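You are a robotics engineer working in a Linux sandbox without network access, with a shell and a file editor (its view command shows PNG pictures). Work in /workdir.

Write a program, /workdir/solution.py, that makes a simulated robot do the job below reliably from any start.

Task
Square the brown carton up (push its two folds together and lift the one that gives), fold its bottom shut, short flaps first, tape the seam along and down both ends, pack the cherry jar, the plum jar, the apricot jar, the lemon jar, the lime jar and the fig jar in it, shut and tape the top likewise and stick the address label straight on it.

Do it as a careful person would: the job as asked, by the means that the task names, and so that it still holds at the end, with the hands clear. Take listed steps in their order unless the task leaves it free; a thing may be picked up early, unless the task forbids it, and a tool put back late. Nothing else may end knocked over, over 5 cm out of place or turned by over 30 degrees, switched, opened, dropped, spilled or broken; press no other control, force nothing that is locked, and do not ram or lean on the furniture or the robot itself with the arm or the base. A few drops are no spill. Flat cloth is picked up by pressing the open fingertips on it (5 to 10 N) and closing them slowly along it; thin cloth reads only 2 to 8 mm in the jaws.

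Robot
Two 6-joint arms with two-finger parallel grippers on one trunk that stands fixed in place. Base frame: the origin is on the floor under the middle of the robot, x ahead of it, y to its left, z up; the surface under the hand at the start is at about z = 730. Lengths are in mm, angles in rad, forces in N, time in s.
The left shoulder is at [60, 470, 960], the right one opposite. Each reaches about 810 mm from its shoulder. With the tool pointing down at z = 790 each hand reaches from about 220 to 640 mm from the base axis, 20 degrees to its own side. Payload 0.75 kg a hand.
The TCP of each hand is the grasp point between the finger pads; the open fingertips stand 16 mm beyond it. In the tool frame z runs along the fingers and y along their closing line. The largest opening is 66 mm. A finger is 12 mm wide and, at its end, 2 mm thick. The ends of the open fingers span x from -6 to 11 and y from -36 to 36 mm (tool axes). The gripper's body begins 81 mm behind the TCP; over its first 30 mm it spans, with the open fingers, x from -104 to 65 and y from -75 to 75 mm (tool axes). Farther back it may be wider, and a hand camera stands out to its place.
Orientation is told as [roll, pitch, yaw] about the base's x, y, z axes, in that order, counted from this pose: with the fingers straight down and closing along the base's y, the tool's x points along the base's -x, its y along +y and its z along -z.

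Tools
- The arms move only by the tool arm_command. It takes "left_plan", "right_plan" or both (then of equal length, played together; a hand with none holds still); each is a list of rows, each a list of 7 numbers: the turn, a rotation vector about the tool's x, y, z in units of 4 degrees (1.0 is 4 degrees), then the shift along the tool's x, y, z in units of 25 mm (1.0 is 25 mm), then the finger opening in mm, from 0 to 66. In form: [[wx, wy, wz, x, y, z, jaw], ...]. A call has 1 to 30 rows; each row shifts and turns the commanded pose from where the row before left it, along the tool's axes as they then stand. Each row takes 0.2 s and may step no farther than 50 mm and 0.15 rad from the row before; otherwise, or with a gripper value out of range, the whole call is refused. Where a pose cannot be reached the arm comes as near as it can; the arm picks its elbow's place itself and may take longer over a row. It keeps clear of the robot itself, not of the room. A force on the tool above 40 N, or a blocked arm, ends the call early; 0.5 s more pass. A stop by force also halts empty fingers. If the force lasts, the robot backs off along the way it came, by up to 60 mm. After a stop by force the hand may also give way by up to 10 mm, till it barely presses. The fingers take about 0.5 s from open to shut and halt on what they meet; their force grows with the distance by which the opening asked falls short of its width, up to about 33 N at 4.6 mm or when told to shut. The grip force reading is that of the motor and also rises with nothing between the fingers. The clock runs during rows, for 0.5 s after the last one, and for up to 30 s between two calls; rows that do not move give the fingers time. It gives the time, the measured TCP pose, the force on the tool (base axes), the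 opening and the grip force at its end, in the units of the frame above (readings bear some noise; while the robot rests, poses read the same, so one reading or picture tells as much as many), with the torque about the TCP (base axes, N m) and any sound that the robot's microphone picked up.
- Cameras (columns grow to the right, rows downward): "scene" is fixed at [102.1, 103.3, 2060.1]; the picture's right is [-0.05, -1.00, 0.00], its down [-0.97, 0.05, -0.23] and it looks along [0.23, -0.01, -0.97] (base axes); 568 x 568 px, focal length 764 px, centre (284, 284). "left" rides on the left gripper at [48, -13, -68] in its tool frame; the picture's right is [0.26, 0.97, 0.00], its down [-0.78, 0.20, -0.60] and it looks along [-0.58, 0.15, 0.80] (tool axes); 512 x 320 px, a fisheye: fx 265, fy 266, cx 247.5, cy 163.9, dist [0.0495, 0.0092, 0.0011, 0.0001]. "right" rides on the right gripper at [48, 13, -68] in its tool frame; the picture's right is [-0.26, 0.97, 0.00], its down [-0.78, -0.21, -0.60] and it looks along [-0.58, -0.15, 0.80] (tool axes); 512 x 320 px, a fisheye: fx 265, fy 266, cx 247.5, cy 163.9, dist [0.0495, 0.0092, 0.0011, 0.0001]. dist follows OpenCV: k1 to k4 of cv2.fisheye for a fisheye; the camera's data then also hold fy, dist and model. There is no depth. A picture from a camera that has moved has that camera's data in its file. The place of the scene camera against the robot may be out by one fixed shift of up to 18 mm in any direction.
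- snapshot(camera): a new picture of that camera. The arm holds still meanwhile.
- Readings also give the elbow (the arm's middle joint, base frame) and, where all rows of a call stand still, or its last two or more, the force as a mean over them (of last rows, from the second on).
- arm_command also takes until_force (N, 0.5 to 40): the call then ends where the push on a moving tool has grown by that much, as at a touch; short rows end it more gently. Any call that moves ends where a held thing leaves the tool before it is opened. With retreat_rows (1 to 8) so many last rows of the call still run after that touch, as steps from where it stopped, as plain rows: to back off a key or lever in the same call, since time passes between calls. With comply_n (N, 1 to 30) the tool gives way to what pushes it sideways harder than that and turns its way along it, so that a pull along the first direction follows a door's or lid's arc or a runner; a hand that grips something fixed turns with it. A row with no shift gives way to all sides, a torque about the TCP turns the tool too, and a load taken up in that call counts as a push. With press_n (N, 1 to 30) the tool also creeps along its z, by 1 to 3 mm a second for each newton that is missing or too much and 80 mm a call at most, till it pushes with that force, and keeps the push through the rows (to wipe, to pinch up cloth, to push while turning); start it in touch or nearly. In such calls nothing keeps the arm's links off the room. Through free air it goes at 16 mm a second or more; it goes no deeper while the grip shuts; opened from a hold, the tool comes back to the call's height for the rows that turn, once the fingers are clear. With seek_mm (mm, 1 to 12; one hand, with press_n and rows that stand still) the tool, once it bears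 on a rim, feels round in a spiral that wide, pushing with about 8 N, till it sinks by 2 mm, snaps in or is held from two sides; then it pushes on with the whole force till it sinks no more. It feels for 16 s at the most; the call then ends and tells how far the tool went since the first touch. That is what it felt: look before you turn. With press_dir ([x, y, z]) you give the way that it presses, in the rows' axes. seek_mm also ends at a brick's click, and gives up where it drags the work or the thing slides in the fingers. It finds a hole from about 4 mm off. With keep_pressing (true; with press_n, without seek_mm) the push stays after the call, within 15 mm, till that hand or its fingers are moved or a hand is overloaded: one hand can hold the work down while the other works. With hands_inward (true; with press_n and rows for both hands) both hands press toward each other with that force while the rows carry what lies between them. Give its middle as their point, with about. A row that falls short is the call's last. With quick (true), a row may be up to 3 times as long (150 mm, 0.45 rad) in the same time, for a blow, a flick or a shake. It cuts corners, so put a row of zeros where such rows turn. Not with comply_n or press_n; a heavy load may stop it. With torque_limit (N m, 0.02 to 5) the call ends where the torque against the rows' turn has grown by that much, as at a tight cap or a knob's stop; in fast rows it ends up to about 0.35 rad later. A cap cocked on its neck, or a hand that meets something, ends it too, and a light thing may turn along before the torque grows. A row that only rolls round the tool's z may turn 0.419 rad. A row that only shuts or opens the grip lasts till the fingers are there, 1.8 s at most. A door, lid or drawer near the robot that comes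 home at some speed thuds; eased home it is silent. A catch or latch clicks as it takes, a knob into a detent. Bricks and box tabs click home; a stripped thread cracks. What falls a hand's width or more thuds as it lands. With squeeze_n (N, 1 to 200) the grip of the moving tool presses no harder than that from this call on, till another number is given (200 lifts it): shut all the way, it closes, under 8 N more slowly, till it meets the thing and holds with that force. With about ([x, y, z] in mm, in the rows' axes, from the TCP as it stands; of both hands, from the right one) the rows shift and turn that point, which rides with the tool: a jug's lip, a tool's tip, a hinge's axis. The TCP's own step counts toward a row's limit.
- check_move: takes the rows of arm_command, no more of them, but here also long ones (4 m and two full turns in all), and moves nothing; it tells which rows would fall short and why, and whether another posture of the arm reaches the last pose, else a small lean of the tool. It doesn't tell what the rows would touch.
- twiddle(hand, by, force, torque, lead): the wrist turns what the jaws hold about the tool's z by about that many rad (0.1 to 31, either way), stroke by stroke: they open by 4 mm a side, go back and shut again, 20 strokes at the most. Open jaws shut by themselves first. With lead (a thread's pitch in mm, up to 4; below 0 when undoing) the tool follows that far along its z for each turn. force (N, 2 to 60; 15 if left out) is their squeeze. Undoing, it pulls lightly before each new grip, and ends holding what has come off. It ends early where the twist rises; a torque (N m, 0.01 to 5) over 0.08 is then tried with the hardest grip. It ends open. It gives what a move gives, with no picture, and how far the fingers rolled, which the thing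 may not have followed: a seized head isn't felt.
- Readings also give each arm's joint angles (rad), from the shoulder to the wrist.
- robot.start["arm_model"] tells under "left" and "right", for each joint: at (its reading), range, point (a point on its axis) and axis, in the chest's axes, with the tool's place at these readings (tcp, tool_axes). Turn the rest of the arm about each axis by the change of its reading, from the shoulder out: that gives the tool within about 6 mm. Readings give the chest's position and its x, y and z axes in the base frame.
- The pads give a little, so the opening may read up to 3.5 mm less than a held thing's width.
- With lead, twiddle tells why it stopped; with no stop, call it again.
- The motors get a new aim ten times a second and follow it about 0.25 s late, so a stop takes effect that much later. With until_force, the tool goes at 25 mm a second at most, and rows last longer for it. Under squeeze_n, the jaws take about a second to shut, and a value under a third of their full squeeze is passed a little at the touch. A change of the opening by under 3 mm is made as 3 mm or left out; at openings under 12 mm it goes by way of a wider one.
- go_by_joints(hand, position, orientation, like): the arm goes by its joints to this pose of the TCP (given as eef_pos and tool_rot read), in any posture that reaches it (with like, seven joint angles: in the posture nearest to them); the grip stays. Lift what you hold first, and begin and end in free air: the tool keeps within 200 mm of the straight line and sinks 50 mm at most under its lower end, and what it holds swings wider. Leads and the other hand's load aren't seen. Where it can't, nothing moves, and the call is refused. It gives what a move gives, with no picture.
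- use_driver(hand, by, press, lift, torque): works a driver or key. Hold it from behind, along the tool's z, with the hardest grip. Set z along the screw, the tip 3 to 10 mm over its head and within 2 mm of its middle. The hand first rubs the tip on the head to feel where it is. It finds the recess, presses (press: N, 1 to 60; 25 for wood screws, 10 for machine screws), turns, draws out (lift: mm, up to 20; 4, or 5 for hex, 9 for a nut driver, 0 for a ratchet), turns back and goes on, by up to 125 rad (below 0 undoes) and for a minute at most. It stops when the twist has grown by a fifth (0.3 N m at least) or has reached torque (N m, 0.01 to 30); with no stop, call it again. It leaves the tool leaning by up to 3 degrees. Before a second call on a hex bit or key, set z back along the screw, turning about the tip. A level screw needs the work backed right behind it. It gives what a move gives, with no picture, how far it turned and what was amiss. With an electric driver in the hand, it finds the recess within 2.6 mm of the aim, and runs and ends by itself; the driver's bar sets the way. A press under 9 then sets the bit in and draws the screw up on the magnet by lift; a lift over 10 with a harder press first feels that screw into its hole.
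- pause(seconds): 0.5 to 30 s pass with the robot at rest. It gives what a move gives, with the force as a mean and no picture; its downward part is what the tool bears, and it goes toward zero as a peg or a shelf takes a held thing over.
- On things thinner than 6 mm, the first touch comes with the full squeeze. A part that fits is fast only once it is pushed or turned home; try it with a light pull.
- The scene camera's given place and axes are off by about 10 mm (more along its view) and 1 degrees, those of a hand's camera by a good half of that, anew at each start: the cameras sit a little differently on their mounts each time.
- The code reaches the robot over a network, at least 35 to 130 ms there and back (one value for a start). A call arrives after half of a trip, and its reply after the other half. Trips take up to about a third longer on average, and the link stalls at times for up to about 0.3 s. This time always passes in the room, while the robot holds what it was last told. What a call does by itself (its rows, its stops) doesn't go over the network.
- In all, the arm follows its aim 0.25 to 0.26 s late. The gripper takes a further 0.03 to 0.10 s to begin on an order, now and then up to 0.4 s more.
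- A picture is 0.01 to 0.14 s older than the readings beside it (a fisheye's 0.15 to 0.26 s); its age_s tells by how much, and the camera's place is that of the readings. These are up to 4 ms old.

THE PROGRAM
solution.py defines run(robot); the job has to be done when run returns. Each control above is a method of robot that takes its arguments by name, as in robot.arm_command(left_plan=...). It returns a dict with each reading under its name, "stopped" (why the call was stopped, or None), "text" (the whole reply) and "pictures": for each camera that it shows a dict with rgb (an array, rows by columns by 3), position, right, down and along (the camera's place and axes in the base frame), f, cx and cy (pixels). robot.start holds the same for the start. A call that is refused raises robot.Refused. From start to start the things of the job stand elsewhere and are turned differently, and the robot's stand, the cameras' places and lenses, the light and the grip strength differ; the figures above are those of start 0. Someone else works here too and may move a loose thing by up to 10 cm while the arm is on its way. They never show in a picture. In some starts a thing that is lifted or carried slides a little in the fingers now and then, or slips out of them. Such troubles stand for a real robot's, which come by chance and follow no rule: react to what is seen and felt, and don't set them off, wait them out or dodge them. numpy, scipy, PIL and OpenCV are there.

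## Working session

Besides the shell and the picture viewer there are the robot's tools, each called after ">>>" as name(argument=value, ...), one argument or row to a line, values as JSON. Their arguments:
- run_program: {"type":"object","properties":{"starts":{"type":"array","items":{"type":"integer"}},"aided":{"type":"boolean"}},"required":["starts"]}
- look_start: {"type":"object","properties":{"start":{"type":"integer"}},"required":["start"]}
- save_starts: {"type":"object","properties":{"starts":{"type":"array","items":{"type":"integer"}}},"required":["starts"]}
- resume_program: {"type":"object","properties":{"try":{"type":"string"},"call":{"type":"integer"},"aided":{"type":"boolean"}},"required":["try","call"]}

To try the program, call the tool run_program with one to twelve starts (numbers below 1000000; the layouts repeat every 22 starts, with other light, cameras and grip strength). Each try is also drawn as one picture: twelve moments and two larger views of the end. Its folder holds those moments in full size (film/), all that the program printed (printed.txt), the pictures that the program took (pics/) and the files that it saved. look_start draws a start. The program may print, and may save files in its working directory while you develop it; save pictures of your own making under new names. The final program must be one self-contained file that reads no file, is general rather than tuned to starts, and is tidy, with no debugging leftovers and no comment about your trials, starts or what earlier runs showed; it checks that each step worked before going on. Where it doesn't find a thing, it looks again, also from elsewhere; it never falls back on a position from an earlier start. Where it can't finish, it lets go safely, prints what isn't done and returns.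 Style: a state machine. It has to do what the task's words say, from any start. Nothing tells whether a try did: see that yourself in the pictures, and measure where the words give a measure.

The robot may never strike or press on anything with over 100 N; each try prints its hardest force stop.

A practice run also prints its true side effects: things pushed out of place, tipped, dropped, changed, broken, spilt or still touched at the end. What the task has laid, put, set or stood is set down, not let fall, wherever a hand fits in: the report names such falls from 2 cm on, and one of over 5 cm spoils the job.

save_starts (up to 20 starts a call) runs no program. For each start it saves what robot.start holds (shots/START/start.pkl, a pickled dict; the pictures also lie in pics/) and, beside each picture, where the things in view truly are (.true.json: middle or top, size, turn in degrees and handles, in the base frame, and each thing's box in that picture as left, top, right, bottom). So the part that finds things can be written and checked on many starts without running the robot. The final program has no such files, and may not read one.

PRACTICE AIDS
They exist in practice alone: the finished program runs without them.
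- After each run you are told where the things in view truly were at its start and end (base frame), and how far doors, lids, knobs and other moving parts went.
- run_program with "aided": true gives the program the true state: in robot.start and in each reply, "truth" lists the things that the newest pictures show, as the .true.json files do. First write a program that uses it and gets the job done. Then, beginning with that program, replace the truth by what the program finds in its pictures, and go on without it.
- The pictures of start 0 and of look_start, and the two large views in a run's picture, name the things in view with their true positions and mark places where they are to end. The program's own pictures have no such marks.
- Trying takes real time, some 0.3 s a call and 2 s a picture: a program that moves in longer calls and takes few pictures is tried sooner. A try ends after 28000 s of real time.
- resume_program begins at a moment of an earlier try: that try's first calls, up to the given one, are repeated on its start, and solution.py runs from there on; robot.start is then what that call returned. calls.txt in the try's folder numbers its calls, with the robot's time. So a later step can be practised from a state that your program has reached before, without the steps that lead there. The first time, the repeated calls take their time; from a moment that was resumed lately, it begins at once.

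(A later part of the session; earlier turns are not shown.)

```bash
cd /workdir; cat src/b_jars.py src/c_travel.py dev/dbg.py dev/f2.py dev/mk.sh
```

```text
# ---------------------------------------------------------------- finding the jars

JARS = ('cherry', 'plum', 'apricot', 'lemon', 'lime', 'fig')
LID_COLOURS = {'cherry': (0.72, 0.13, 0.16), 'plum': (0.40, 0.20, 0.55), 'apricot': (0.95, 0.48, 0.14),
               'lemon': (0.92, 0.78, 0.16), 'lime': (0.30, 0.58, 0.20), 'fig': (0.40, 0.25, 0.19)}
JAR_RADIUS, LID_RADIUS, JAR_HEIGHT = 24.0, 23.0, 46.0
LID_LEVEL = TABLE + JAR_HEIGHT


def balanced(picture):
    """The picture with the table's colour made 1, 1, 1."""
    if not hasattr(picture, 'white'):
        rgb = picture.rgb[::4, ::4].reshape(-1, 3).astype(float) + 1
        pale = rgb[rgb.min(1) > 0.72 * rgb.max(1)]
        pale = pale if len(pale) > 100 else rgb
        picture.white = np.median(pale[pale.sum(1) >= np.percentile(pale.sum(1), 70)], axis=0)
    return (picture.rgb / picture.white).astype(np.float32)


def plan_view(picture, low, high, z, step):
    """The picture as it lies on a level: its colours, where it shows anything, and the points."""
    xs, ys = np.meshgrid(np.arange(low[0], high[0], step), np.arange(low[1], high[1], step), indexing='ij')
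    points = np.stack([xs, ys, np.full(xs.shape, z)], -1)
    pixels = picture.project(points)
    sight = points - picture.T[:3, 3]
    steep = -sight[..., 2] > 0.42 * np.linalg.norm(sight, axis=-1)
    return picture.sample(pixels, balanced(picture)), picture.shows(pixels) & steep, points


def lid_candidates(picture, low, high, z):
    """Places where an even, coloured disc of a lid's size stands out from all that is round it."""
    step = 2.0
    colours, shown, points = plan_view(picture, low, high, z, step)
    image = np.log(cv2.GaussianBlur(colours, (0, 0), 0.8) + 0.08)
    disc = cv2.circle(np.zeros((19, 19), np.float32), (9, 9), 9, 1.0, -1)
    disc /= disc.sum()
    mean = cv2.filter2D(image, -1, disc)
    spread = np.sqrt(np.maximum(cv2.filter2D(image * image, -1, disc) - mean * mean, 0).sum(-1))
    contrast = [np.linalg.norm(np.roll(image, np.round(14 * level(a)[:2]).astype(int), (0, 1)) - mean, axis=-1)
                for a in range(0, 360, 20)]
    score = np.percentile(contrast, 15, axis=0) / (spread + 0.04) * shown * (np.ptp(mean, axis=-1) > 0.06)
    peaks = (score == cv2.dilate(score, np.ones((15, 15), np.uint8))) & (score > 1.0)
    return points[peaks][np.argsort(-score[peaks])[:14]]


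def trace_lid(picture, centre):
    """Fit the lid's rim near a guess. Gives its middle and its colour, or None."""
    image = balanced(picture)
    angles = np.radians(np.arange(0, 360, 9))
    ways = np.stack([np.cos(angles), np.sin(angles), 0 * angles], -1)
    terms = np.stack([np.cos(angles), np.sin(angles), 1 + 0 * angles, np.cos(2 * angles), np.sin(2 * angles)], -1)
    radii = np.arange(12, 34, 0.5)
    for _ in range(3):
        pixels = picture.project(centre + ways[:, None] * radii[:, None])
        profile = picture.sample(pixels, image)
        colour = np.median(profile[:, :6].reshape(-1, 3), axis=0)
        change = np.linalg.norm(profile - colour, axis=-1) / np.linalg.norm(colour)
        slope = cv2.GaussianBlur(np.gradient(change, axis=1), (7, 1), 1.0)
        onset = radii[np.argmax(slope / (0.12 + change) * np.exp(-0.5 * ((radii - LID_RADIUS) / 7) ** 2), axis=1), None]
        slope = np.where(np.abs(radii - onset - 1) <= 3, slope, 0)
        peak = np.maximum(slope - 0.6 * slope.max(1, keepdims=True), 1e-9)
        rim = peak @ radii / peak.sum(1)
        seen = picture.shows(pixels[:, 24]) & (slope.max(1) > 0.006)
        weight = seen.astype(float)
        for _ in range(6):
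            normal = terms.T * weight @ terms + np.diag([0.01, 0.01, 0.01, 3, 3])
            fit = np.linalg.solve(normal, terms.T * weight @ rim)
            miss = rim - terms @ fit
            weight = seen / (1 + (miss / 0.8) ** 2)
        centre = centre + vec(fit[0], fit[1], 0)
    if np.mean(seen & (np.abs(miss) < 1.3)) > 0.72 and 19.5 < fit[2] < 26.5 and np.hypot(*fit[:2]) < 2:
        return centre, colour
    return None


def lid_name(colour):
    """The jar whose lid has this colour, in any light and under any glare; None if there is none."""
    misses = {}
    for name, paint in LID_COLOURS.items():
        parts = np.column_stack([paint, np.ones(3)])
        light, glare = np.linalg.lstsq(parts, colour, rcond=None)[0]
        light, glare = np.clip(light, 0.3, 1.5), np.clip(glare, -0.08, 0.4)
        misses[name] = np.linalg.norm(parts @ (light, glare) - colour) / np.ptp(colour) + 0.1 * abs(math.log(light))
    name = min(misses, key=misses.get)
    return name if misses[name] < 0.3 and np.ptp(colour) > 0.05 else None


def find_lids(picture, low=(170, -380), high=(760, 480), z=LID_LEVEL):
    """The lids that a picture shows, as (name, middle)."""
    found = []
    for guess in lid_candidates(picture, low, high, z):
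        lid = trace_lid(picture, guess)
        if lid and lid_name(lid[1]) and all(np.linalg.norm(lid[0] - other) > 20 for _, other in found):
            found.append((lid_name(lid[1]), lid[0]))
    return found


# ---------------------------------------------------------------- calibration

JOINT_DOUBT = np.radians([1.5, 0.5, 0.7, 4.0, 0.7, 5.0])
MOUNT_DOUBT = vec(5, 5, 12, 0.008, 0.008, 0.008)
SCENE_DOUBT = vec(14, 14, 24, 0.016, 0.016, 0.016)
FINGER_CORNERS = {'left': np.array([[8, -35, 16], [8, 32.5, 16]]), 'right': np.array([[8, -32.5, 16], [8, 35, 16]])}


def finger_corners(pictures):
    """The pixels of the open fingers' far corners. The fingers are what stays dark in all of a hand's pictures."""
    light = np.max([balanced(picture).max(2) for picture in pictures], axis=0)
    light = cv2.resize(cv2.GaussianBlur(light, (0, 0), 0.7), None, fx=4, fy=4, interpolation=cv2.INTER_LINEAR)
    dark = cv2.morphologyEx((light < 0.6 * np.median(light[:600, 700:1300])).astype(np.uint8), cv2.MORPH_OPEN, np.ones((3, 3)))
    _, parts = cv2.connectedComponents(dark)
    corners = []
    for root, outward in ((parts[720:, 40:360], vec(0.6, -0.8)), (parts[720:, 1680:2000], vec(-0.6, -0.8))):
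        if not root.any():
            raise Trouble('the fingers do not show in the hand camera')
        pixels = (np.argwhere(parts == np.bincount(root[root > 0]).argmax())[:, ::-1] + 0.5) / 4 - 0.5
        reach = pixels @ outward
        corners.append(pixels[reach > reach.max() - 1.5].mean(0))
    return np.array(corners)


def adjust(rig, sightings, corners, jars, noise):
    """Fit the joints' offsets, the cameras' mounts and the jars' places to (picture, jar, pixel) sightings."""
    names = list(jars)
    pictures = list(dict.fromkeys(picture for picture, _, _ in sightings))
    doubt = np.concatenate([JOINT_DOUBT, MOUNT_DOUBT] * 2 + [SCENE_DOUBT, np.full(2 * len(names), 60.0)])

    def misses(x):
        v = x * doubt
        for arm, part in zip(rig.arms.values(), v[:24].reshape(2, 12)):
            arm.offset, arm.mount = part[:6], pose(part[6:9], spin(part[9:]))
        rig.scene_shift = pose(v[24:27], spin(v[27:30]))
        for picture in pictures:
            rig.place(picture)
        places = {name: jars[name] + (*shift, 0) for name, shift in zip(names, v[30:].reshape(-1, 2))}
        miss = [picture.project(places[name]) - pixel for picture, name, pixel in sightings]
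        for picture, pixels in corners:
            side = picture.camera
            miss += list((picture.project(FINGER_CORNERS[side], MOUNT[side] @ rig[side].mount) - pixels) / 5)
        return np.array(miss), places

    def residuals(x, scale):
        miss = misses(x)[0] / scale
        size = np.linalg.norm(miss, axis=1, keepdims=True) + 1e-9
        return np.concatenate([(miss * np.sqrt(4 * np.log1p(size ** 2 / 4)) / size).ravel(), x])

    x = np.zeros(len(doubt))
    for scale in (8 * noise, 3 * noise, noise):
        x = least_squares(residuals, x, args=(scale,), max_nfev=15, ftol=1e-4).x
    miss, places = misses(x)
    return places, np.linalg.norm(miss, axis=1)


def calibrate(rig, pictures):
    """Learn the errors of both arms and of all cameras from the lids in many pictures. Gives the jars' places."""
    seen = [(picture, name, middle) for picture in pictures for name, middle in find_lids(picture)]
    jars = {name: np.median([middle for _, other, middle in seen if other == name], axis=0)
            for name in JARS if sum(other == name for _, other, _ in seen) >= 2}
    if len(jars) < 4:
        raise Trouble('too few jars in view to calibrate the arms')
    by_hand = [[picture for picture in pictures if picture.camera == side] for side in SIDE]
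    corners = [(views[0], finger_corners(views)) for views in by_hand]
    jars, _ = adjust(rig, [(p, name, p.project(middle)) for p, name, middle in seen if name in jars], corners, jars, 1.0)
    for picture in pictures:
        rig.place(picture)
    lids = [(picture, name, trace_lid(picture, jars[name])) for picture in pictures for name in jars]
    sightings = [(picture, name, picture.project(lid[0])) for picture, name, lid in lids if lid]
    jars, miss = adjust(rig, sightings, corners, jars, 0.3)
    for side in SIDE:
        if sum(m < 1.5 and picture.camera == side for m, (picture, _, _) in zip(miss, sightings)) < 10:
            raise Trouble(f'too few sightings to calibrate the {side} arm')
    rig.miss = miss
    return jars


# ---------------------------------------------------------------- travel through free air

PARK = vec(0.55, -0.35, 1.93, 0, 1.56, 0)
# Balls that cover a hand: x, y, z in tool axes, and the radius.
HAND_BALLS = np.array([[2, -34, 8, 9], [2, 34, 8, 9], [-6, -42, -35, 20], [-6, 42, -35, 20], [-8, -58, -92, 22], [-8, 58, -92, 22],
                       [-8, 0, -105, 36], [47, 0, -84, 22], [-80, 0, -100, 30], [0, 0, -155, 45], [0, 0, -205, 45]], float)


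class Block:
    """A box-shaped obstacle: its pose and its half sizes."""

    def __init__(self, T, half):
        self.into, self.half = inv(T), np.asarray(half, float)

    def distance(self, points):
        out = np.abs(apply(self.into, points)) - self.half
        return np.linalg.norm(np.maximum(out, 0), axis=-1) + np.minimum(out.max(-1), 0)


ROOM = [Block(pose([500, 0, 640]), [900, 900, 140]),  # the table and the low things on it
        Block(pose([0, 0, 740]), [172, 900, 98]),  # the robot's stand
        Block(pose([790, 350, 800], turn(Y, 35)), [70, 330, 250])]  # the leaflet


def arm_balls(side, q, load=()):
    T, joints, _ = chain(side, q)
    balls = np.vstack([HAND_BALLS, *load])
    forearm = np.linspace(joints[2], joints[3], 4, endpoint=False)
    return np.vstack([apply(T, balls[:, :3]), forearm]), np.append(balls[:, 3], [42] * 4)


def other(side):
    return 'right' if side == 'left' else 'left'


class Traveller(Rig):
    """A rig that finds its own way between the places where it works."""

    def __init__(self, robot):
        super().__init__(robot)
        self.blocks, self.loads = {}, {side: () for side in SIDE}

    def clearance(self, side, q, beside=None):
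        points, radii = arm_balls(side, q, self.loads[side])
        room = min(np.min(block.distance(points) - radii) for block in [*ROOM, *self.blocks.values()])
        theirs, sizes = arm_balls(other(side), self[other(side)].goal if beside is None else beside, self.loads[other(side)])
        return min(room, np.min(np.linalg.norm(points[:, None] - theirs, axis=-1) - radii[:, None] - sizes))

    def entry(self, side, paths):
        """Of equally good paths, the one that the arm follows best, and the posture in which to begin it."""
        options = []
        for path in paths:
            for q in postures(side, path[0]):
                room = path_margin(side, q, path[1:])
                if room > 0.08:
                    flipped = q[4] < 0.15
                    options.append((min(room, 0.35) * 8 - np.abs(q - PARK)[3:].sum() / 3 - 2 * flipped, q, path))
        if not options:
            raise Trouble(f'the {side} hand has no way to work at {np.round(paths[0][0][:3, 3])}')
        return max(options, key=lambda option: option[0])[1:]

    def raised(self, side, q, height):
        """Postures that have the tool of posture q higher up."""
        T = forward(side, q)
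        options = [nearest_posture(side, shifted(T, (max(height - T[2, 3], 0)) * Z + toward), q)
                   for toward in (0 * Z, 70 * unit((shoulder(side) - T[:3, 3]) * (1, 1, 0)))]
        return [option for option in options if margin(side, option) > 0.08 and option[4] * q[4] > 0][:1]

    def route(self, side, q):
        start = self[side].goal
        routes = [[q]]
        for height in (940, 1040, 1120):
            up, down = self.raised(side, start, height), self.raised(side, q, height)
            routes += [down + [q], up + [q], up + down + [q], up + [PARK] + down + [q]]
        floor = min(20, self.clearance(side, start) - 2, self.clearance(side, q) - 2)

        def cost(stops):
            legs = list(zip([start] + stops, stops))
            room = min(self.clearance(side, p) - 60 * (a[4] * b[4] < 0.03) * math.sin(math.pi * i / 10)
                       for a, b in legs for i, p in enumerate(np.linspace(a, b, 11)))
            return max(floor - room, 0) + sum(np.max(np.abs(b - a) * (2, 2, 2, 1, 1, 1)) + 0.1 for a, b in legs)

        return min(routes, key=cost)

    def travel(self, jaw=None, **goals):
        """Bring one hand or both to postures, keeping clear of the room and of each other."""
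        routes = {side: self.route(side, q) for side, q in goals.items()}
        tracks = {side: self.track(side, stops) for side, stops in routes.items()}
        if len(goals) == 2 and all(track is not None for track in tracks.values()):
            n = max(map(len, tracks.values()))
            tracks = {side: track + track[-1:] * (n - len(track)) for side, track in tracks.items()}
            apiece = min(self.clearance(side, q, PARK) for side in tracks for q in tracks[side])
            if min(self.clearance('left', a, b) for a, b in zip(tracks['left'], tracks['right'])) > min(15, apiece - 1):
                return self.play(tracks, jaw, np.zeros(3))
        for side, q in goals.items():
            stops = self.route(side, q)
            track = self.track(side, stops)
            if track is not None:
                self.play({side: track}, jaw, np.zeros(3))
                continue
            for stop in stops:
                if stop[4] * self[side].goal[4] < 0.03:
                    self.go_by_joints(side, stop)
                self.play({side: self.track(side, [stop]) or [stop]}, jaw, np.zeros(3))

    def track(self, side, stops):
        """The postures, row by row, through the stops; None if the wrist would have to pass through straight."""
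        track = [self[side].goal]
        for q in stops:
            if q[4] * track[-1][4] < 0.03:
                return None
            n = max(steps(forward(side, track[-1]), forward(side, q), 42, 7.5), math.ceil(np.abs(q - track[-1]).max() / 0.2))
            track += list(np.linspace(track[-1], q, n + 1)[1:])
        return track[1:]

    def begin(self, jaw=None, **choices):
        """Travel to the first pose of the best of each hand's paths. Gives the paths that were chosen."""
        chosen = {side: self.entry(side, paths) for side, paths in choices.items()}
        self.travel(jaw, **{side: q for side, (q, _) in chosen.items()})
        self.settle(*chosen)
        return [path for _, path in chosen.values()]

    def park(self, *sides):
        sides = [side for side in sides or SIDE if np.abs(self[side].goal - PARK).max() > 0.05]
        if sides:
            self.travel(**{side: PARK for side in sides})


def either_roll(path):
    """A path, and the same with the fingers changing places."""
    return [list(path), [T @ pose(0 * Z, turn(Z, 180)) for T in path]]


# ---- dev only
import pickle
np.set_printoptions(precision=2, suppress=True, linewidth=170)
LOG = []
_call = Rig.call
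def _logged(self, name, **a):
    r = _call(self, name, **a)
    if 'truth' in r: self.truth = {t['name'].replace('brown carton ', ''): t for t in r['truth']}
    if 'time' in r: self.time = r['time']
    odd = [l[:170] for l in r['text'].split('\n') if l and not l.startswith(('left_', 'right_', 'chest', 'time', 'left joints allow', 'right joints allow', 'hardest press', 'stops so far'))]
    if odd and name != 'snapshot': print('  note:', odd)
    if name != 'snapshot':
        LOG.append((name, {s: (m.angles, m.sent, m.way.copy(), r[s + '_force'], r[s + '_moment'], m.goal - m.offset) for s, m in self.arms.items()}))
    return r
Rig.call = _logged
def log(g, tag, sides='left right'):
    t = f"[{getattr(g, 'time', 0):.0f}] {tag}"
    for s in sides.split():
        m = g[s]; A = m.at
        t += f" | {s[0].upper()} {np.round(A[:3,3]).astype(int).tolist()} e{np.round(A[:3,3]-m.aimed[:3,3]).astype(int).tolist()} {apart(A,m.aimed)[1]:.1f}d F{np.round(g.reading.get(s+'_force',[0])).astype(int).tolist()} g{m.gap:.0f}"
    print(t)
PARK = vec(0.55, -0.35, 1.93, 0, 1.56, 0)
SURVEY = {'left': [(0.3, 0.7, 0.8, 0.1, 1.8, -1.3), (0.6, 0.9, 0.6, 1.0, 1.6, 0.7), (1.4, 0.8, 0.8, -0.6, 1.6, 0.2), (1.1, 0.3, 1.7, -0.2, 0.6, -0.9), (0.8, 0.1, 2.1, 1.5, 0.5, 0.0)],
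          'right': [(0.4, 0.5, 1.2, 0.2, 1.6, -1.2), (0.6, 0.0, 2.0, 1.1, 0.5, 0.0), (1.0, -0.1, 2.3, -1.0, 0.5, -0.7), (1.3, 0.5, 1.4, -0.6, 1.8, 0.1), (1.5, 0.8, 0.9, -1.1, 1.7, -1.4)]}
def run(robot):
    g = Rig(robot)
    for s in SIDE:
        g.go_by_joints(s, PARK); g[s].sent = forward(s, PARK); g[s].goal = PARK.copy()
    log(g, 'park'); P = [g.picture('scene')]; truth = g.truth
    for s in SIDE:
        for q in SURVEY[s]:
            g.swing(**{s: vec(*q)}); P.append(g.picture(s))
        g.swing(**{s: PARK})
    pickle.dump(([p.__dict__.copy() for p in P], truth, LOG), open('survey.pkl', 'wb'))
    jars = calibrate(g, P); print(np.percentile(g.miss, [50, 90, 100]), [np.round(jars[k][:2] - truth[k + ' jar']['centre'][:2], 1).tolist() for k in jars])
    for s in SIDE: print(s, np.degrees(g[s].offset), g[s].mount[:3, 3]); g[s].goal = g[s].goal + g[s].offset
    if abs(truth['cherry jar']['centre'][0] - 335) > 2: return
    out = []
    for s, p, z in (('left', [380, 200, 742], leaning(-Y, 10)), ('left', [380, 150, 742], leaning(X, 50)), ('right', [380, 40, 742], leaning(Y, 45))):
        T = tip(vec(*p), aim(z, Y if s == 'right' and 0 else cross(Z, z)) @ turn(Z, 0)); g.swing(**{s: postures(s, shifted(T, 90 * Z))[0]}, jaw=0)
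        g.move(**{s: shifted(T, 10 * Z)}); g.settle(s); log(g, 'above', s); g.move(**{s: shifted(T, -4 * Z)}, mm=7, hold=2)
        for d in ([0, 0, -12], [0, 0, -20], [0, 0, -28], [8, 0, -28], [-8, 0, -28], [0, 8, -28], [0, -8, -28], [0, 0, -28], [0, 0, -15]):
            try: g.move(**{s: shifted(T, d)}, mm=8, hold=2)
            except Trouble as e: print(e); break
            m = g[s]; out.append((s, p, m.angles, m.sent, m.way.copy(), g.reading[s + '_force'], g.reading[s + '_moment'])); log(g, str(d), s)
        g.move(**{s: shifted(T, 90 * Z)}); g.swing(**{s: PARK})
    pickle.dump(out, open('press.pkl', 'wb'))
#!/bin/bash
cd /workdir; cat "$@" > solution.py; python3 -m py_compile solution.py
```

```bash
cd /workdir; cat dev/box.py dev/gun.py dev/e5.py dev/e7.py dev/e10.py
```

```text
from scipy.optimize import least_squares
def box_points(th):
    t = math.radians(th); d = vec(-math.cos(t), math.sin(t), 0) * 73
    u = vec(105, 0, 0)
    P = {'brown carton': -d + vec(0, 0, 0), 'back wall': d, 'left wall': u, 'right wall': -u}
    for e, s in (('bottom', -1), ('top', 1)):
        P[f'front {e} flap'] = -d + Z * 56 * s; P[f'back {e} flap'] = d + Z * 56 * s
        P[f'left {e} flap'] = u + Z * 52 * s; P[f'right {e} flap'] = -u + Z * 52 * s
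    return P
def box_true(g, guess=None):
    t = g.truth; th = getattr(g, 'th', 90.0)
    for k in ('left wall', 'right wall'):
        if k in t: th = t[k]['now']
    if 'back wall' in t: th = 180 - t['back wall']['now']
    g.th = th; P = box_points(th); A = []; B = []
    for k, p in P.items():
        if k in t: A.append(p); B.append(t[k]['pivot'] if 'flap' in k else t[k]['centre'])
    if 'inside' in t: A.append(-vec(-math.cos(math.radians(th)), math.sin(math.radians(th)), 0) * 73 + vec(0, 75, -50)); B.append(t['inside']['top'])
    A = np.array(A); B = np.array(B)
    if len(A) < 3: return getattr(g, 'C', None)
    R = Rot.align_vectors(B - B.mean(0), A - A.mean(0))[0].as_matrix()
    g.C = pose(B.mean(0) - R @ A.mean(0), R); return g.C
def blog(g, tag, sides='left right'):
    g.log(tag, sides, parts=False); C = box_true(g)
    fl = ' '.join(''.join(w[0] for w in k.replace('back', 'k').split()[:-1]) + f"={v['now']:.0f}" for k, v in sorted(g.truth.items()) if 'flap' in k)
    if C is not None: print('      C', np.round(C[:3, 3]).astype(int).tolist(), 'u', np.round(C[:3, 0], 2).tolist(), 'w', np.round(C[:3, 2], 2).tolist(), 'th %.0f' % g.th, fl)
def clamp_poses(c, u, swing, half, lean=47):
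    out = []
    for s in (1, -1):
        z = -s * u * math.sin(math.radians(lean)) - Z * math.cos(math.radians(lean))
        R = turn(u, swing) @ aim(z, -s * np.cross(u, Z))
        out.append(tip(c + s * u * half, R))
    return out
def stroke(g, c0, u0, c1, u1, top, sq=9):
    L, R = clamp_poses(c0, u0, -33, 105 + 25)
    g.move(left=shifted(L, 110 * Z), right=shifted(R, 110 * Z), jaw=60)
    g.move(left=L, right=R, mm=25, hold=1); blog(g, 'beside')
    L, R = clamp_poses(c0, u0, -33, 105 - sq); g.move(left=L, right=R, mm=8, hold=2); blog(g, 'squeezed')
    g.snap('scene')
    P = []
    for t in np.linspace(0, 1, 13)[1:]:
        c = c0 + (c1 - c0) * t; c[2] = np.interp(t, [0, .25, .75, 1], [c0[2], top, top, c1[2] + 15])
        P.append(clamp_poses(c, unit(u0 + (u1 - u0) * t), -33 + 90 * t, 105 - sq))
    for a in (0, 4, 8):
        g.move(left=[p[0] for p in P[a:a + 4]], right=[p[1] for p in P[a:a + 4]], mm=15, rad=0.07); blog(g, 'turn')
    L, R = clamp_poses(c1 - 8 * Z, u1, 57, 105 - sq); g.move(left=L, right=R, mm=8, hold=1); blog(g, 'down')
    L, R = clamp_poses(c1, u1, 57, 105 + 30); g.move(left=L, right=R, mm=8, hold=1); blog(g, 'open'); g.snap('scene')
def dense(path, mm=30, rad=0.1):
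    out = [path[0]]
    for B in path[1:]:
        A = out[-1]; d, a = gap(A, B); k = max(1, math.ceil(max(d / mm, a / rad)))
        out += [blend(A, B, (j + 1) / k) for j in range(k)]
    return out
def goto(g, side, path):
    q, m = follow(side, g.q(side), dense([g.cmd[side]] + path))
    if m > 0.1: return g.move(**{side: path[0]})
    best = max((ik(side, path[0], f) for f in (False, True)), key=lambda q: -9 if q is None else min(margin(q), follow(side, q, dense(path))[1]))
    print('  by joints', side, np.round(best, 2), round(follow(side, best, dense(path))[1], 2))
    return g.joints(side, path[0], like=best)
def up_frame(C):
    a = unit(C[:3, 0] * [1, 1, 0]); a = a if a[1] > 0 else -a
    return pose(C[:3, 3] + 56 * Z, np.column_stack([a, np.cross(Z, a), Z]))
def flap_tip(F, n, half, dz, ang, r=55, lean=45, side=0):
    t = math.radians(ang); l = math.radians(lean)
    p = F[:3, 3] + n * (half - r * math.sin(t)) + Z * (dz + r * math.cos(t)) + side * np.cross(Z, n)
    return tip(p, aim(-n * math.sin(l) - Z * math.cos(l), np.cross(Z, n) * -1))
def edge_tip(F, n, half, dz, ang, r, z, side=0, roll=0):
    t = math.radians(ang)
    p = F[:3, 3] + n * (half - r * math.sin(t)) + Z * (dz + r * math.cos(t)) + side * np.cross(Z, n)
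    return tip(p, aim(z, -np.cross(Z, n)) @ turn(Z, roll))
def leaning(d, deg): return unit(d) * math.sin(math.radians(deg)) - Z * math.cos(math.radians(deg))
from scipy.optimize import least_squares
ROLLER = vec(141.5, -50.5, 0)
def gun_true(t, guess):
    c = np.array(t['centre']); h = np.array(t['handles'][0])
    def res(w):
        R = guess @ Rot.from_rotvec(w).as_matrix()
        yaw = math.radians(t['yaw'])
        return [*(R @ vec(-93.4, -18.3, 0) - (h - c)), 100 * (math.acos(np.clip(R[2, 2], -1, 1)) - math.radians(t['tilt'])), 100 * (R[1, 0] * math.cos(yaw) - R[0, 0] * math.sin(yaw)), *(w * 0.5)]
    R = guess @ Rot.from_rotvec(least_squares(res, np.full(3, 1e-3)).x).as_matrix()
    return pose(c + R @ ROLLER, R)
def gun_up(h, t=Y):
    h = math.radians(h); x = -(t * math.cos(h) + Z * math.sin(h)); z = np.cross(Z, t)
    return np.column_stack([x, np.cross(z, x), z])
def gunlog(g, tag, sides='left', parts=False):
    g.log(tag, sides, parts=parts)
    t = g.truth.get('red tape gun')
    if t:
        G = gun_true(t, g.at('left')[:3, :3] @ DOWN); H = inv(g.at('left')) @ G; g.G = G; g.H = H
        print('      roller', np.round(G[:3, 3]).astype(int).tolist(), 'h %.0f' % math.degrees(math.atan2(-G[2, 0], -G[1, 0])), 'axis', np.round(G[:3, 2], 2).tolist(), 'in tool', np.round(H[:3, 3]).astype(int).tolist(), np.round(np.degrees(rotvec(H[:3, :3] @ DOWN))).astype(int).tolist(), 'M', g.r['left_moment'])
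def gun_to(g, G, **kw):
    return g.move(left=G @ inv(g.H), **kw)
def both(g, tag):
    t = g.truth.get('red tape gun'); C = box_true(g); F = up_frame(C); A = g.at('left')
    s = f"[{g.r['time']:.0f}] {tag} F{np.round(F[:3,:3].T @ g.force('left')).astype(int).tolist()} g{g.r['left_finger_gap']:.0f} RF{np.round(g.force('right')).astype(int).tolist()}"
    if t:
        g.G = gun_true(t, A[:3, :3] @ DOWN); g.H = inv(A) @ g.G; B = inv(F) @ g.G
        s += f" roller {np.round(B[:3,3]).astype(int).tolist()} h{math.degrees(math.atan2(-B[2,0],-B[0,0])):.0f} ax{np.round(B[:3,2],2).tolist()}"
    fl = ' '.join(''.join(w[0] for w in k.replace('back', 'k').split()[:-1]) + f"={v['now']:.0f}" for k, v in sorted(g.truth.items()) if ('bottom flap' in k or 'top flap' in k) and v['now'] > 10)
    print(s, 'C', np.round(C[:3, 3]).astype(int).tolist(), 'yaw %.0f' % math.degrees(math.atan2(F[1, 0], F[0, 0])), fl, [k for k in g.truth if 'tape' in k and 'gun' not in k])
def run(robot):
    g = Rig(robot)
    def at(th, s, ll, lr, a=0, r=146, sq=0):
        t = math.radians(th); u = vec(0, -math.cos(t), math.sin(t))
        return (tip(vec(406, 358 - s - sq, 729) + a * u, turn(X, -ll) @ DOWN), tip(vec(406, 150 - s + sq, 729) + r * u, turn(X, lr) @ DOWN))
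    L, R = at(0, 0, 10, 35, sq=-20)
    g.move(left=shifted(L, 70 * Z), right=shifted(R, 70 * Z), jaw=0)
    g.move(left=shifted(L, -3 * Z), right=shifted(R, -3 * Z), mm=20)
    g.snap('scene')
    for args in ((0, 0, 10, 35, 0, 146, 6), (12, 0, 10, 35, 0, 146, 9), (20, 0, 10, 35, 0, 146, 9), (35, 15, 12, 35, 0, 146, 5), (55, 60, 22, 40, 0, 142, 0), (75, 100, 33, 45, 0, 138, 0), (82, 100, 50, 45, 40, 138, -2), (100, 100, 65, 45, 55, 135, 0), (120, 100, 70, 45, 60, 135, 0)):
        L, R = at(*args)
        g.move(left=L, right=R, mm=8, rad=0.08, hold=1); g.log(f'{args[0]}')
    g.snap('scene')
    L, R = at(100, 100, 70, 45, 60, 135, -5)
    g.move(left=L, right=R, mm=8, rad=0.08, hold=1); g.log(f'back')
    g.move(left=shifted(L, 70 * Y), right=shifted(R, -90 * Y), mm=10, hold=2); g.log('released')
    g.snap('scene')
    g.take(robot.pause(seconds=5)); g.log('later')
def run(robot):
    g = Rig(robot); g.snap('scene'); blog(g, 'start')
    g.jaw = {'left': 0, 'right': 0}
    g.cmd['left'] = tip(vec(406, 258, 729) + 60 * vec(0, 0.5, 0.866), turn(X, -70) @ DOWN)
    def at(th, r=135, off=0):
        t = math.radians(th); return tip(vec(406, 50, 729) + r * vec(0, -math.cos(t), math.sin(t)), turn(X, 45) @ DOWN)
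    g.cmd['right'] = at(120)
    L = g.cmd['left']
    g.move(left=[shifted(L, vec(0, 22, 10)), shifted(L, vec(0, 90, 110)), pose([400, 380, 1000])], mm=20); blog(g, 'left away')
    g.move(right=shifted(at(120), vec(0, 15, -17)), mm=8, hold=1); blog(g, 'r1', 'right')
    g.move(right=shifted(at(120), vec(0, 30, -35)), mm=8, hold=1); blog(g, 'r2', 'right')
    g.move(right=shifted(at(120), vec(0, 20, -5)), mm=8, hold=1); blog(g, 'r3', 'right')
    g.move(right=shifted(at(120), vec(0, -10, 30)), mm=8, hold=1); blog(g, 'r4', 'right')
    g.move(right=shifted(at(120), vec(0, -50, 70)), mm=8, hold=1); blog(g, 'r5', 'right')
    g.move(right=shifted(at(120), vec(0, -120, 120)), mm=20, hold=1); blog(g, 'r6', 'right')
    g.snap('scene'); g.take(robot.pause(seconds=5)); blog(g, 'later', 'right')
def flap_hold(C, az=24, roll=1, u=20, w=-110, pitch=8):
    R = C[:3, :3]; a = math.radians(az)
    z = turn(R[:, 0], pitch) @ R @ vec(-math.sin(a), 0, math.cos(a))
    return pose(apply(C, vec(u, 74.5, w)), aim(z, roll * turn(R[:, 0], pitch) @ R[:, 1]))
def stand_path(C0, c1, u1, **kw):
    u = C0[:3, 0]; c0 = C0[:3, 3]; P = []
    for t in np.linspace(0, 1, 13)[1:]:
        a = t * math.pi / 2
        c = c0 + (c1 - c0) * t * t; c[2] = TABLE + 76 * math.cos(a) + 131 * math.sin(a) + 25 * min(1, 3 * t)
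        uu = unit(u + (u1 - u) * t * t)
        P.append(flap_hold(pose(c, turn(uu, 90 * t) @ np.column_stack([uu, Z, np.cross(uu, Z)])), pitch=19 - 14 * t, **kw))
    return P
def run(robot):
    g = Rig(robot); g.snap('scene'); blog(g, 'start')
    C = g.C; u = unit(C[:3, 0] * [1, 1, 0]); C0 = pose(C[:3, 3], np.column_stack([u, Z, np.cross(u, Z)]))
    g.move(right=pose([300, -250, 1000]))
    T = shifted(flap_hold(C0, pitch=19), 5 * Z); B = shifted(T, -40 * T[:3, 2] - 6 * Z)
    g.grip('left', 45)
    g.joints('left', shifted(B, 90 * Z), like=ik('left', shifted(B, 90 * Z)))
    g.move(left=B, mm=20, hold=1); blog(g, 'before', 'left'); g.snap('left')
    g.move(left=T, mm=15, hold=1); blog(g, 'in', 'left')
    g.move(left=T, jaw=0, hold=4); blog(g, 'pinched', 'left'); g.snap('scene')
    P = stand_path(C0, vec(360, 130, 861), turn(Z, -30) @ Y)
    for a in (0, 4, 8):
        g.move(left=P[a:a + 4], mm=15, rad=0.07, hold=1); blog(g, 'turn', 'left')
    g.move(left=shifted(P[-1], -28 * Z), mm=8, hold=1); blog(g, 'down', 'left')
    g.move(left=g.cmd['left'], jaw=45, hold=3); blog(g, 'open', 'left'); g.snap('scene')
    g.move(left=shifted(g.cmd['left'], 70 * Z), mm=15); blog(g, 'up', 'left')
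    g.move(left=pose([300, 330, 1060])); g.snap('scene'); blog(g, 'away', 'left')
```

```bash
cd /workdir; cat dev/e13.py dev/e16.py dev/e21.py dev/e22.py dev/e23.py dev/e25.py dev/tools.py; cat dev/sheet.py dev/crop.py
```

```text
def wall_normal(g, s):
    t = math.radians(g.th); C = g.C
    return s * unit(C[:3, :3] @ vec(math.sin(t), math.cos(t), 0) * [1, 1, 0])
def prefold(g, s, ang, side='left'):
    C = g.C; n = wall_normal(g, s); H = apply(C, vec(105 * s, 0, -52)); ax = np.cross(n, Z)
    y = n if n[1] > 0 else -n
    T = pose(H + 60 * Z, aim(-Z, y))
    P = [about(H, ax, a) @ T for a in np.linspace(0, ang, 5)]
    g.jaw[side] = 40
    goto(g, side, [shifted(T, 70 * Z)] + P)
    g.move(**{side: shifted(T, -6 * Z)}, mm=20, hold=1); g.move(**{side: T}, jaw=0, hold=3); blog(g, 'pinched', side)
    for p in P[1:]: g.move(**{side: p}, mm=10, rad=0.06); blog(g, 'rot', side); print('      M', g.r[side + '_moment'])
    g.snap('scene')
    g.move(**{side: P[3]}, mm=10, rad=0.06)
    g.move(**{side: P[3]}, jaw=40, hold=2); g.move(**{side: shifted(P[3], -70 * P[3][:3, 2])}, mm=20); blog(g, 'let go', side)
    g.move(**{side: shifted(T, 90 * Z)}); g.snap('scene'); box_true(g)
def run(robot):
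    g = Rig(robot); g.snap('scene'); blog(g, 'start')
    prefold(g, 1, 45); prefold(g, -1, 45)
    F = up_frame(g.C); a = F[:3, 0]
    g.jaw = {'left': 0, 'right': 0}
    def at(s, ang): return flap_tip(F, SIDE[s] * a, 105, -4, ang)
    for s in SIDE:
        goto(g, s, [shifted(at(s, -10), 70 * Z), at(s, -10), at(s, 45), at(s, 125)])
    cur = -10
    g.move(left=at('left', cur), right=at('right', cur), mm=20)
    for ang in (45, 70, 90, 30, 110, 130, 20):
        A = np.linspace(cur, ang, 5)[1:]; cur = ang
        g.move(left=[at('left', x) for x in A], right=[at('right', x) for x in A], mm=10, hold=1); blog(g, f'{ang}')
        if ang in (90, 130): g.snap('scene')
    g.move(left=shifted(at('left', -10), 70 * Z), right=shifted(at('right', -10), 70 * Z)); g.snap('scene'); blog(g, 'up')
def run(robot):
    g = Rig(robot); g.snap('scene'); blog(g, 'start')
    F = up_frame(g.C); a = F[:3, 0]
    g.jaw = {'left': 0, 'right': 0}
    for s in SIDE: g.joints(s, shifted(g.at(s), 10 * Z), g.q(s))
    def at(s, ang, lean=45): return flap_tip(F, SIDE[s] * a, 106, -4, ang, 55, lean)
    g.move(left=at('left', 40), right=at('right', 40), mm=20); blog(g, 'over')
    for ang, lean, wait in ((90, 42, 0), (120, 36, 0), (120, 36, 6), (40, 45, 0), (120, 36, 0), (140, 33, 0), (155, 30, 0), (155, 30, 6), (100, 40, 0), (40, 45, 0), (40, 45, 6)):
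        if wait: g.take(robot.pause(seconds=wait))
        else: g.move(left=[at('left', 95, 40)] * int(ang == 120 and g.cmd['left'][2, 3] > 950) + [at('left', ang, lean)], right=[at('right', 95, 40)] * int(ang == 120 and g.cmd['left'][2, 3] > 950) + [at('right', ang, lean)], mm=10, hold=1)
        blog(g, f'{ang} {wait}')
        if g.r.get('stopped'): break
    g.move(left=shifted(at('left', -10), 70 * Z), right=shifted(at('right', -10), 70 * Z)); g.snap('scene'); blog(g, 'up'); g.done()
def run(robot):
    g = Rig(robot); g.snap('scene'); blog(g, 'start')
    F = up_frame(g.C); a = F[:3, 0]; b = F[:3, 1]
    g.jaw = {'left': 40, 'right': 40}
    g.move(right=shifted(g.cmd['right'], vec(0, -200, 0)))
    def hold(F): return pose(apply(F, vec(0, 76, 62)), turn(Z, 6) @ aim(-Z, F[:3, 1]))
    F1 = pose([360, 78, 917], turn(Z, 40))
    goto(g, 'left', [shifted(hold(F), 70 * Z), hold(F), hold(F1)])
    g.move(left=hold(F), mm=20, hold=1); g.grip('left', 0, hold=3); blog(g, 'pinched', 'left')
    g.move(left=shifted(hold(F1), 3 * Z), mm=15, rad=0.06, hold=1); g.grip('left', 40, hold=2)
    g.move(left=shifted(hold(F1), 70 * Z)); g.snap('scene'); blog(g, 'moved', 'left')
    F = up_frame(g.C); g.jaw['left'] = 0; a = F[:3, 0]; b = F[:3, 1]
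    def S(ang, l=35): return edge_tip(F, a, 106, -4, ang, 55, leaning(-a, l), side=10)
    T = pose(apply(F, vec(-88, -77, 55)), aim(leaning(a, 65), -b))
    def A(ang): return about(apply(F, vec(0, -76, 0)), -a, ang) @ T
    def B(ang): return edge_tip(F, b, 78, 2, ang, 55, leaning(-b, 45), side=-20)
    back = lambda T, d: shifted(T, -d * T[:3, 2])
    goto(g, 'right', [back(T, 60), T, A(35), A(70)])
    g.move(right=T, mm=15, hold=1); g.grip('right', 0, hold=3); blog(g, 'A pinched'); g.snap('right')
    goto(g, 'left', [shifted(S(60), 60 * Z), S(60), S(100)])
    g.move(left=[S(60, 40), S(100)], mm=15, hold=1); blog(g, 'short held')
    for ang in (15, 30, 45, 55):
        g.move(right=A(ang), mm=8, rad=0.06, hold=1); blog(g, f'A{ang}'); print(g.r['right_moment'])
    g.snap('scene')
    g.move(left=[shifted(S(85, 45), 25 * a + 20 * Z), shifted(S(85, 45), 30 * a + 30 * b + 110 * Z)], mm=15); blog(g, 'out')
    g.move(right=A(72), mm=8, rad=0.06, hold=1); blog(g, 'A72')
    goto(g, 'left', [shifted(B(-22), 60 * Z), B(-22), B(100)])
    g.move(left=B(-22), mm=20); blog(g, 'B')
    for ang in (20, 55, 90):
        g.move(left=[B(ang - 18), B(ang)], mm=10, hold=1); blog(g, f'B{ang}')
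    g.move(left=shifted(B(90), -15 * Z), mm=10, hold=2); blog(g, 'B down'); g.snap('scene')
    g.move(right=A(55), mm=10, rad=0.08); g.grip('right', 25, hold=2); g.move(right=back(A(55), 60), mm=15); blog(g, 'A free'); g.snap('scene')
    g.done()
def run(robot):
    g = Rig(robot); g.snap('scene'); blog(g, 'start')
    g.jaw = {'left': 0, 'right': 0}
    F0 = pose([360, 79, 917], turn(Z, 40))
    F = up_frame(g.C); a = F[:3, 0]; b = F[:3, 1]
    back = lambda T, d: shifted(T, -d * T[:3, 2])
    def side(F, s, ang): return about(apply(F, vec(0, s * 76, 0)), s * F[:3, 0], ang) @ pose(apply(F, vec(-92, s * 77, 58)), aim(leaning(F[:3, 0], 65), -F[:3, 1]))
    for s in SIDE: g.sent[s] = g.at(s)
    g.sent['right'] = about(apply(F0, vec(0, -76, 0)), -F0[:3, 0], 73) @ pose(apply(F0, vec(-88, -77, 55)), aim(leaning(F0[:3, 0], 65), -F0[:3, 1]))
    g.joints('left', shifted(g.at('left'), 10 * Z), g.q('left'))
    P = lambda h: tip(apply(F, vec(60, -28, h)), aim(leaning(-a - 0.3 * b, 15), a))
    goto(g, 'left', [P(100), P(0)])
    g.move(left=P(16), mm=15, hold=1); blog(g, 'on A')
    g.grip('right', 14, hold=2); g.move(right=back(g.cmd['right'], 60), mm=12); blog(g, 'A free')
    g.move(left=P(-22), mm=10, hold=1); blog(g, 'pinned'); g.snap('scene')
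    F = up_frame(g.C); F = shifted(F, 15 * F[:3, 1])
    g.jaw['right'] = 45
    T = side(F, 1, 0)
    g.move(right=back(side(F, -1, 0), 70))
    goto(g, 'right', [back(T, 60), T, side(F, 1, 40), side(F, 1, 80)])
    g.move(right=T, mm=15, hold=1); g.snap('right'); g.grip('right', 0, hold=3); blog(g, 'B pinched')
    for ang in (25, 50, 70, 80, 60):
        g.move(right=side(F, 1, ang), mm=8, rad=0.06, hold=1); blog(g, f'B{ang}'); print(g.r['right_moment'])
    g.grip('right', 25, hold=2); g.move(right=back(g.cmd['right'], 60), mm=12); blog(g, 'B free'); g.snap('scene')
    g.done()
def run(robot):
    g = Rig(robot); g.snap('scene'); blog(g, 'start')
    g.jaw = {'left': 0, 'right': 66}
    for s in SIDE: g.joints(s, shifted(g.at(s), 5 * Z), g.q(s))
    F = up_frame(g.C); a = F[:3, 0]; b = F[:3, 1]
    Hd = lambda h: tip(apply(F, vec(-50, 4, h)), turn(a, -4) @ aim(leaning(a, 40), -b))
    g.move(right=Hd(80)); g.move(right=Hd(-15), mm=12, hold=1); blog(g, 'r2')
    g.move(right=Hd(90), mm=12); blog(g, 'right off'); g.move(right=shifted(Hd(90), vec(-30, -230, 0)))
    R = turn(Z, 2) @ DOWN; p = vec(358, 491, 750)
    g.jaw['left'] = 50
    goto(g, 'left', [pose(p + 150 * Z, R), pose(p, R)]); g.snap('left'); print(g.truth.get('red tape gun'))
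    g.move(left=pose(p, R), mm=25, hold=1); g.grip('left', 0, hold=4); gunlog(g, 'grip')
    g.move(left=pose(p + 150 * Z, R), mm=15, hold=2); g.snap('left'); gunlog(g, 'up')
    G = pose(apply(F, vec(-80, 0, 110)), gun_up(70, a))
    g.move(left=[pose(p + vec(0, -150, 330), R), G @ inv(g.H)], mm=25, hold=2); g.snap('scene'); blog(g, 'over'); g.snap('left'); gunlog(g, 'over');  print(g.q('left'))
    g.done()
def run(robot):
    g = Rig(robot); g.snap('scene'); both(g, 'start')
    g.jaw = {'left': 0, 'right': 66}
    F = up_frame(g.C); H = g.H.copy()
    def G(u, w, h, v=0): return pose(apply(F, vec(u, v, w)), gun_up(h, F[:3, 0])) @ inv(H)
    def to(u, w, h, v=0, **kw): g.move(left=G(u, w, h, v), **kw)
    to(40, 120, 55, mm=20); 
    Hd = lambda h: tip(apply(F, vec(-80, 4, h)), turn(F[:3, 0], -4) @ aim(leaning(F[:3, 0], 45), -F[:3, 1]))
    g.move(right=[shifted(Hd(90), -60 * Y), Hd(90)]); g.move(right=Hd(15), mm=12, hold=1); both(g, 'half')
    F = pose([372, 70, 917], turn(Z, 33)); g.move(right=Hd(15), mm=10, hold=1); g.snap('scene'); both(g, 'dragged')
    g.move(right=Hd(-15), mm=12, hold=1); both(g, 'held')
    F = up_frame(g.C)
    to(-30, 60, 55, mm=20, hold=2); both(g, 'above'); H = g.H.copy()
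    to(-30, 35, 55, mm=20, hold=2); both(g, 'above'); H = g.H.copy()
    to(-30, 0, 55, mm=8, hold=2); both(g, 'down')
    for u in (10, 50, 90):
        to(u, -2, 55, mm=8, hold=1); both(g, f'u{u}')
    g.snap('right'); g.snap('scene')
    for u, w in ((125, -2), (135, -12), (125, -25), (112, -40), (110, -60)):
        to(u, w, 48, mm=6, hold=1); both(g, f'u{u} w{w}')
    g.snap('right'); g.snap('scene')
    g.done()
import sys, json, glob, os
sys.path.insert(0, '/workdir/dev')
from lib import *
from PIL import Image, ImageDraw
def load(run, name):
    d = sorted(glob.glob(f'/workdir/runs/{run}*'))[-1] if not run.startswith('s') else f'/workdir/shots/{run[1:]}'
    f = sorted(glob.glob(f'{d}/pics/*{name}*.png'))[0]
    j = json.load(open(f[:-4] + '.json')); j['rgb'] = np.array(Image.open(f).convert('RGB'))
    return Picture(j)
def plan(p, x0, x1, y0, y1, z, s=3, grid=20, F=np.eye(4)):
    xs = np.arange(x0, x1, 1 / s); ys = np.arange(y1, y0, -1 / s)
    P = np.stack([*np.meshgrid(xs, ys), np.full((len(ys), len(xs)), z)], -1)
    im = Image.fromarray(p.sample(apply(F, P))).point(lambda v: 255 * (v / 255) ** 0.65); d = ImageDraw.Draw(im)
    for x in range(int(np.ceil(x0 / grid) * grid), x1, grid):
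        for y in range(int(np.ceil(y0 / grid) * grid), y1, grid):
            d.ellipse([(x - x0) * s - 1, (y1 - y) * s - 1, (x - x0) * s + 1, (y1 - y) * s + 1], fill=(0, 255, 255))
        d.text(((x - x0) * s - 8, 0), str(x), fill=(0, 0, 255))
    for y in range(int(np.ceil(y0 / grid) * grid), y1, grid): d.text((0, (y1 - y) * s - 5), str(y), fill=(0, 0, 255))
    return im
def tile(ims, cols, name='a'):
    ims = [Image.fromarray(i) if isinstance(i, np.ndarray) else i for i in ims]
    w = max(i.size[0] for i in ims); h = max(i.size[1] for i in ims)
    W = Image.new('RGB', (w * cols, h * ((len(ims) + cols - 1) // cols)))
    for k, i in enumerate(ims): W.paste(i, (w * (k % cols), h * (k // cols)))
    W.save(f'/workdir/v/{name}.png')
import sys, glob, os
from PIL import Image, ImageDraw
# usage: sheet.py run cols scale [names...]   (names: picture numbers / prefixes)
run=sorted(glob.glob(f'/workdir/runs/{sys.argv[1]}*'))[-1]; cols=int(sys.argv[2]); sc=float(sys.argv[3])
fs=sorted(glob.glob(run+'/pics/*.png'))
if len(sys.argv)>4:
    fs=[f for a in sys.argv[4:] for f in fs if a in os.path.basename(f)]
else: fs=[f for f in fs if not os.path.basename(f).startswith('000')]
ims=[Image.open(f).convert('RGB') for f in fs]
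w=int(512*sc); h=int(max(i.size[1]*512/i.size[0] for i in ims)*sc)
W=Image.new('RGB',(w*cols,h*((len(ims)+cols-1)//cols)))
for k,(f,i) in enumerate(zip(fs,ims)):
    i=i.resize((w,int(i.size[1]*w/i.size[0])),Image.LANCZOS).point(lambda v:255*(v/255)**0.75); ImageDraw.Draw(i).text((3,3),os.path.basename(f)[:-4],fill=(255,255,0))
    W.paste(i,(w*(k%cols),h*(k//cols)))
W.save('/workdir/v/a.png'); print(run,W.size,len(ims))
import sys; sys.path.insert(0,'/workdir/dev')
from tools import *
# crop.py run n [x0 y0 x1 y1] : last n scene pictures, cropped
d=sorted(glob.glob(f'/workdir/runs/{sys.argv[1]}*'))[-1]; n=int(sys.argv[2]); box=tuple(map(int,sys.argv[3:7])) or (100,130,420,450)
fs=sorted(glob.glob(d+'/pics/*scene.png'),key=lambda f:int(os.path.basename(f).split('_')[0]))[-n:]; print([os.path.basename(f) for f in fs])
c=min(n,3) if n!=4 else 2; w=min(640,1500//c)
tile([Image.open(f).convert('RGB').crop(box).resize((w,w*(box[3]-box[1])//(box[2]-box[0])),Image.LANCZOS).point(lambda v:255*(v/255)**0.7) for f in fs],c)
```

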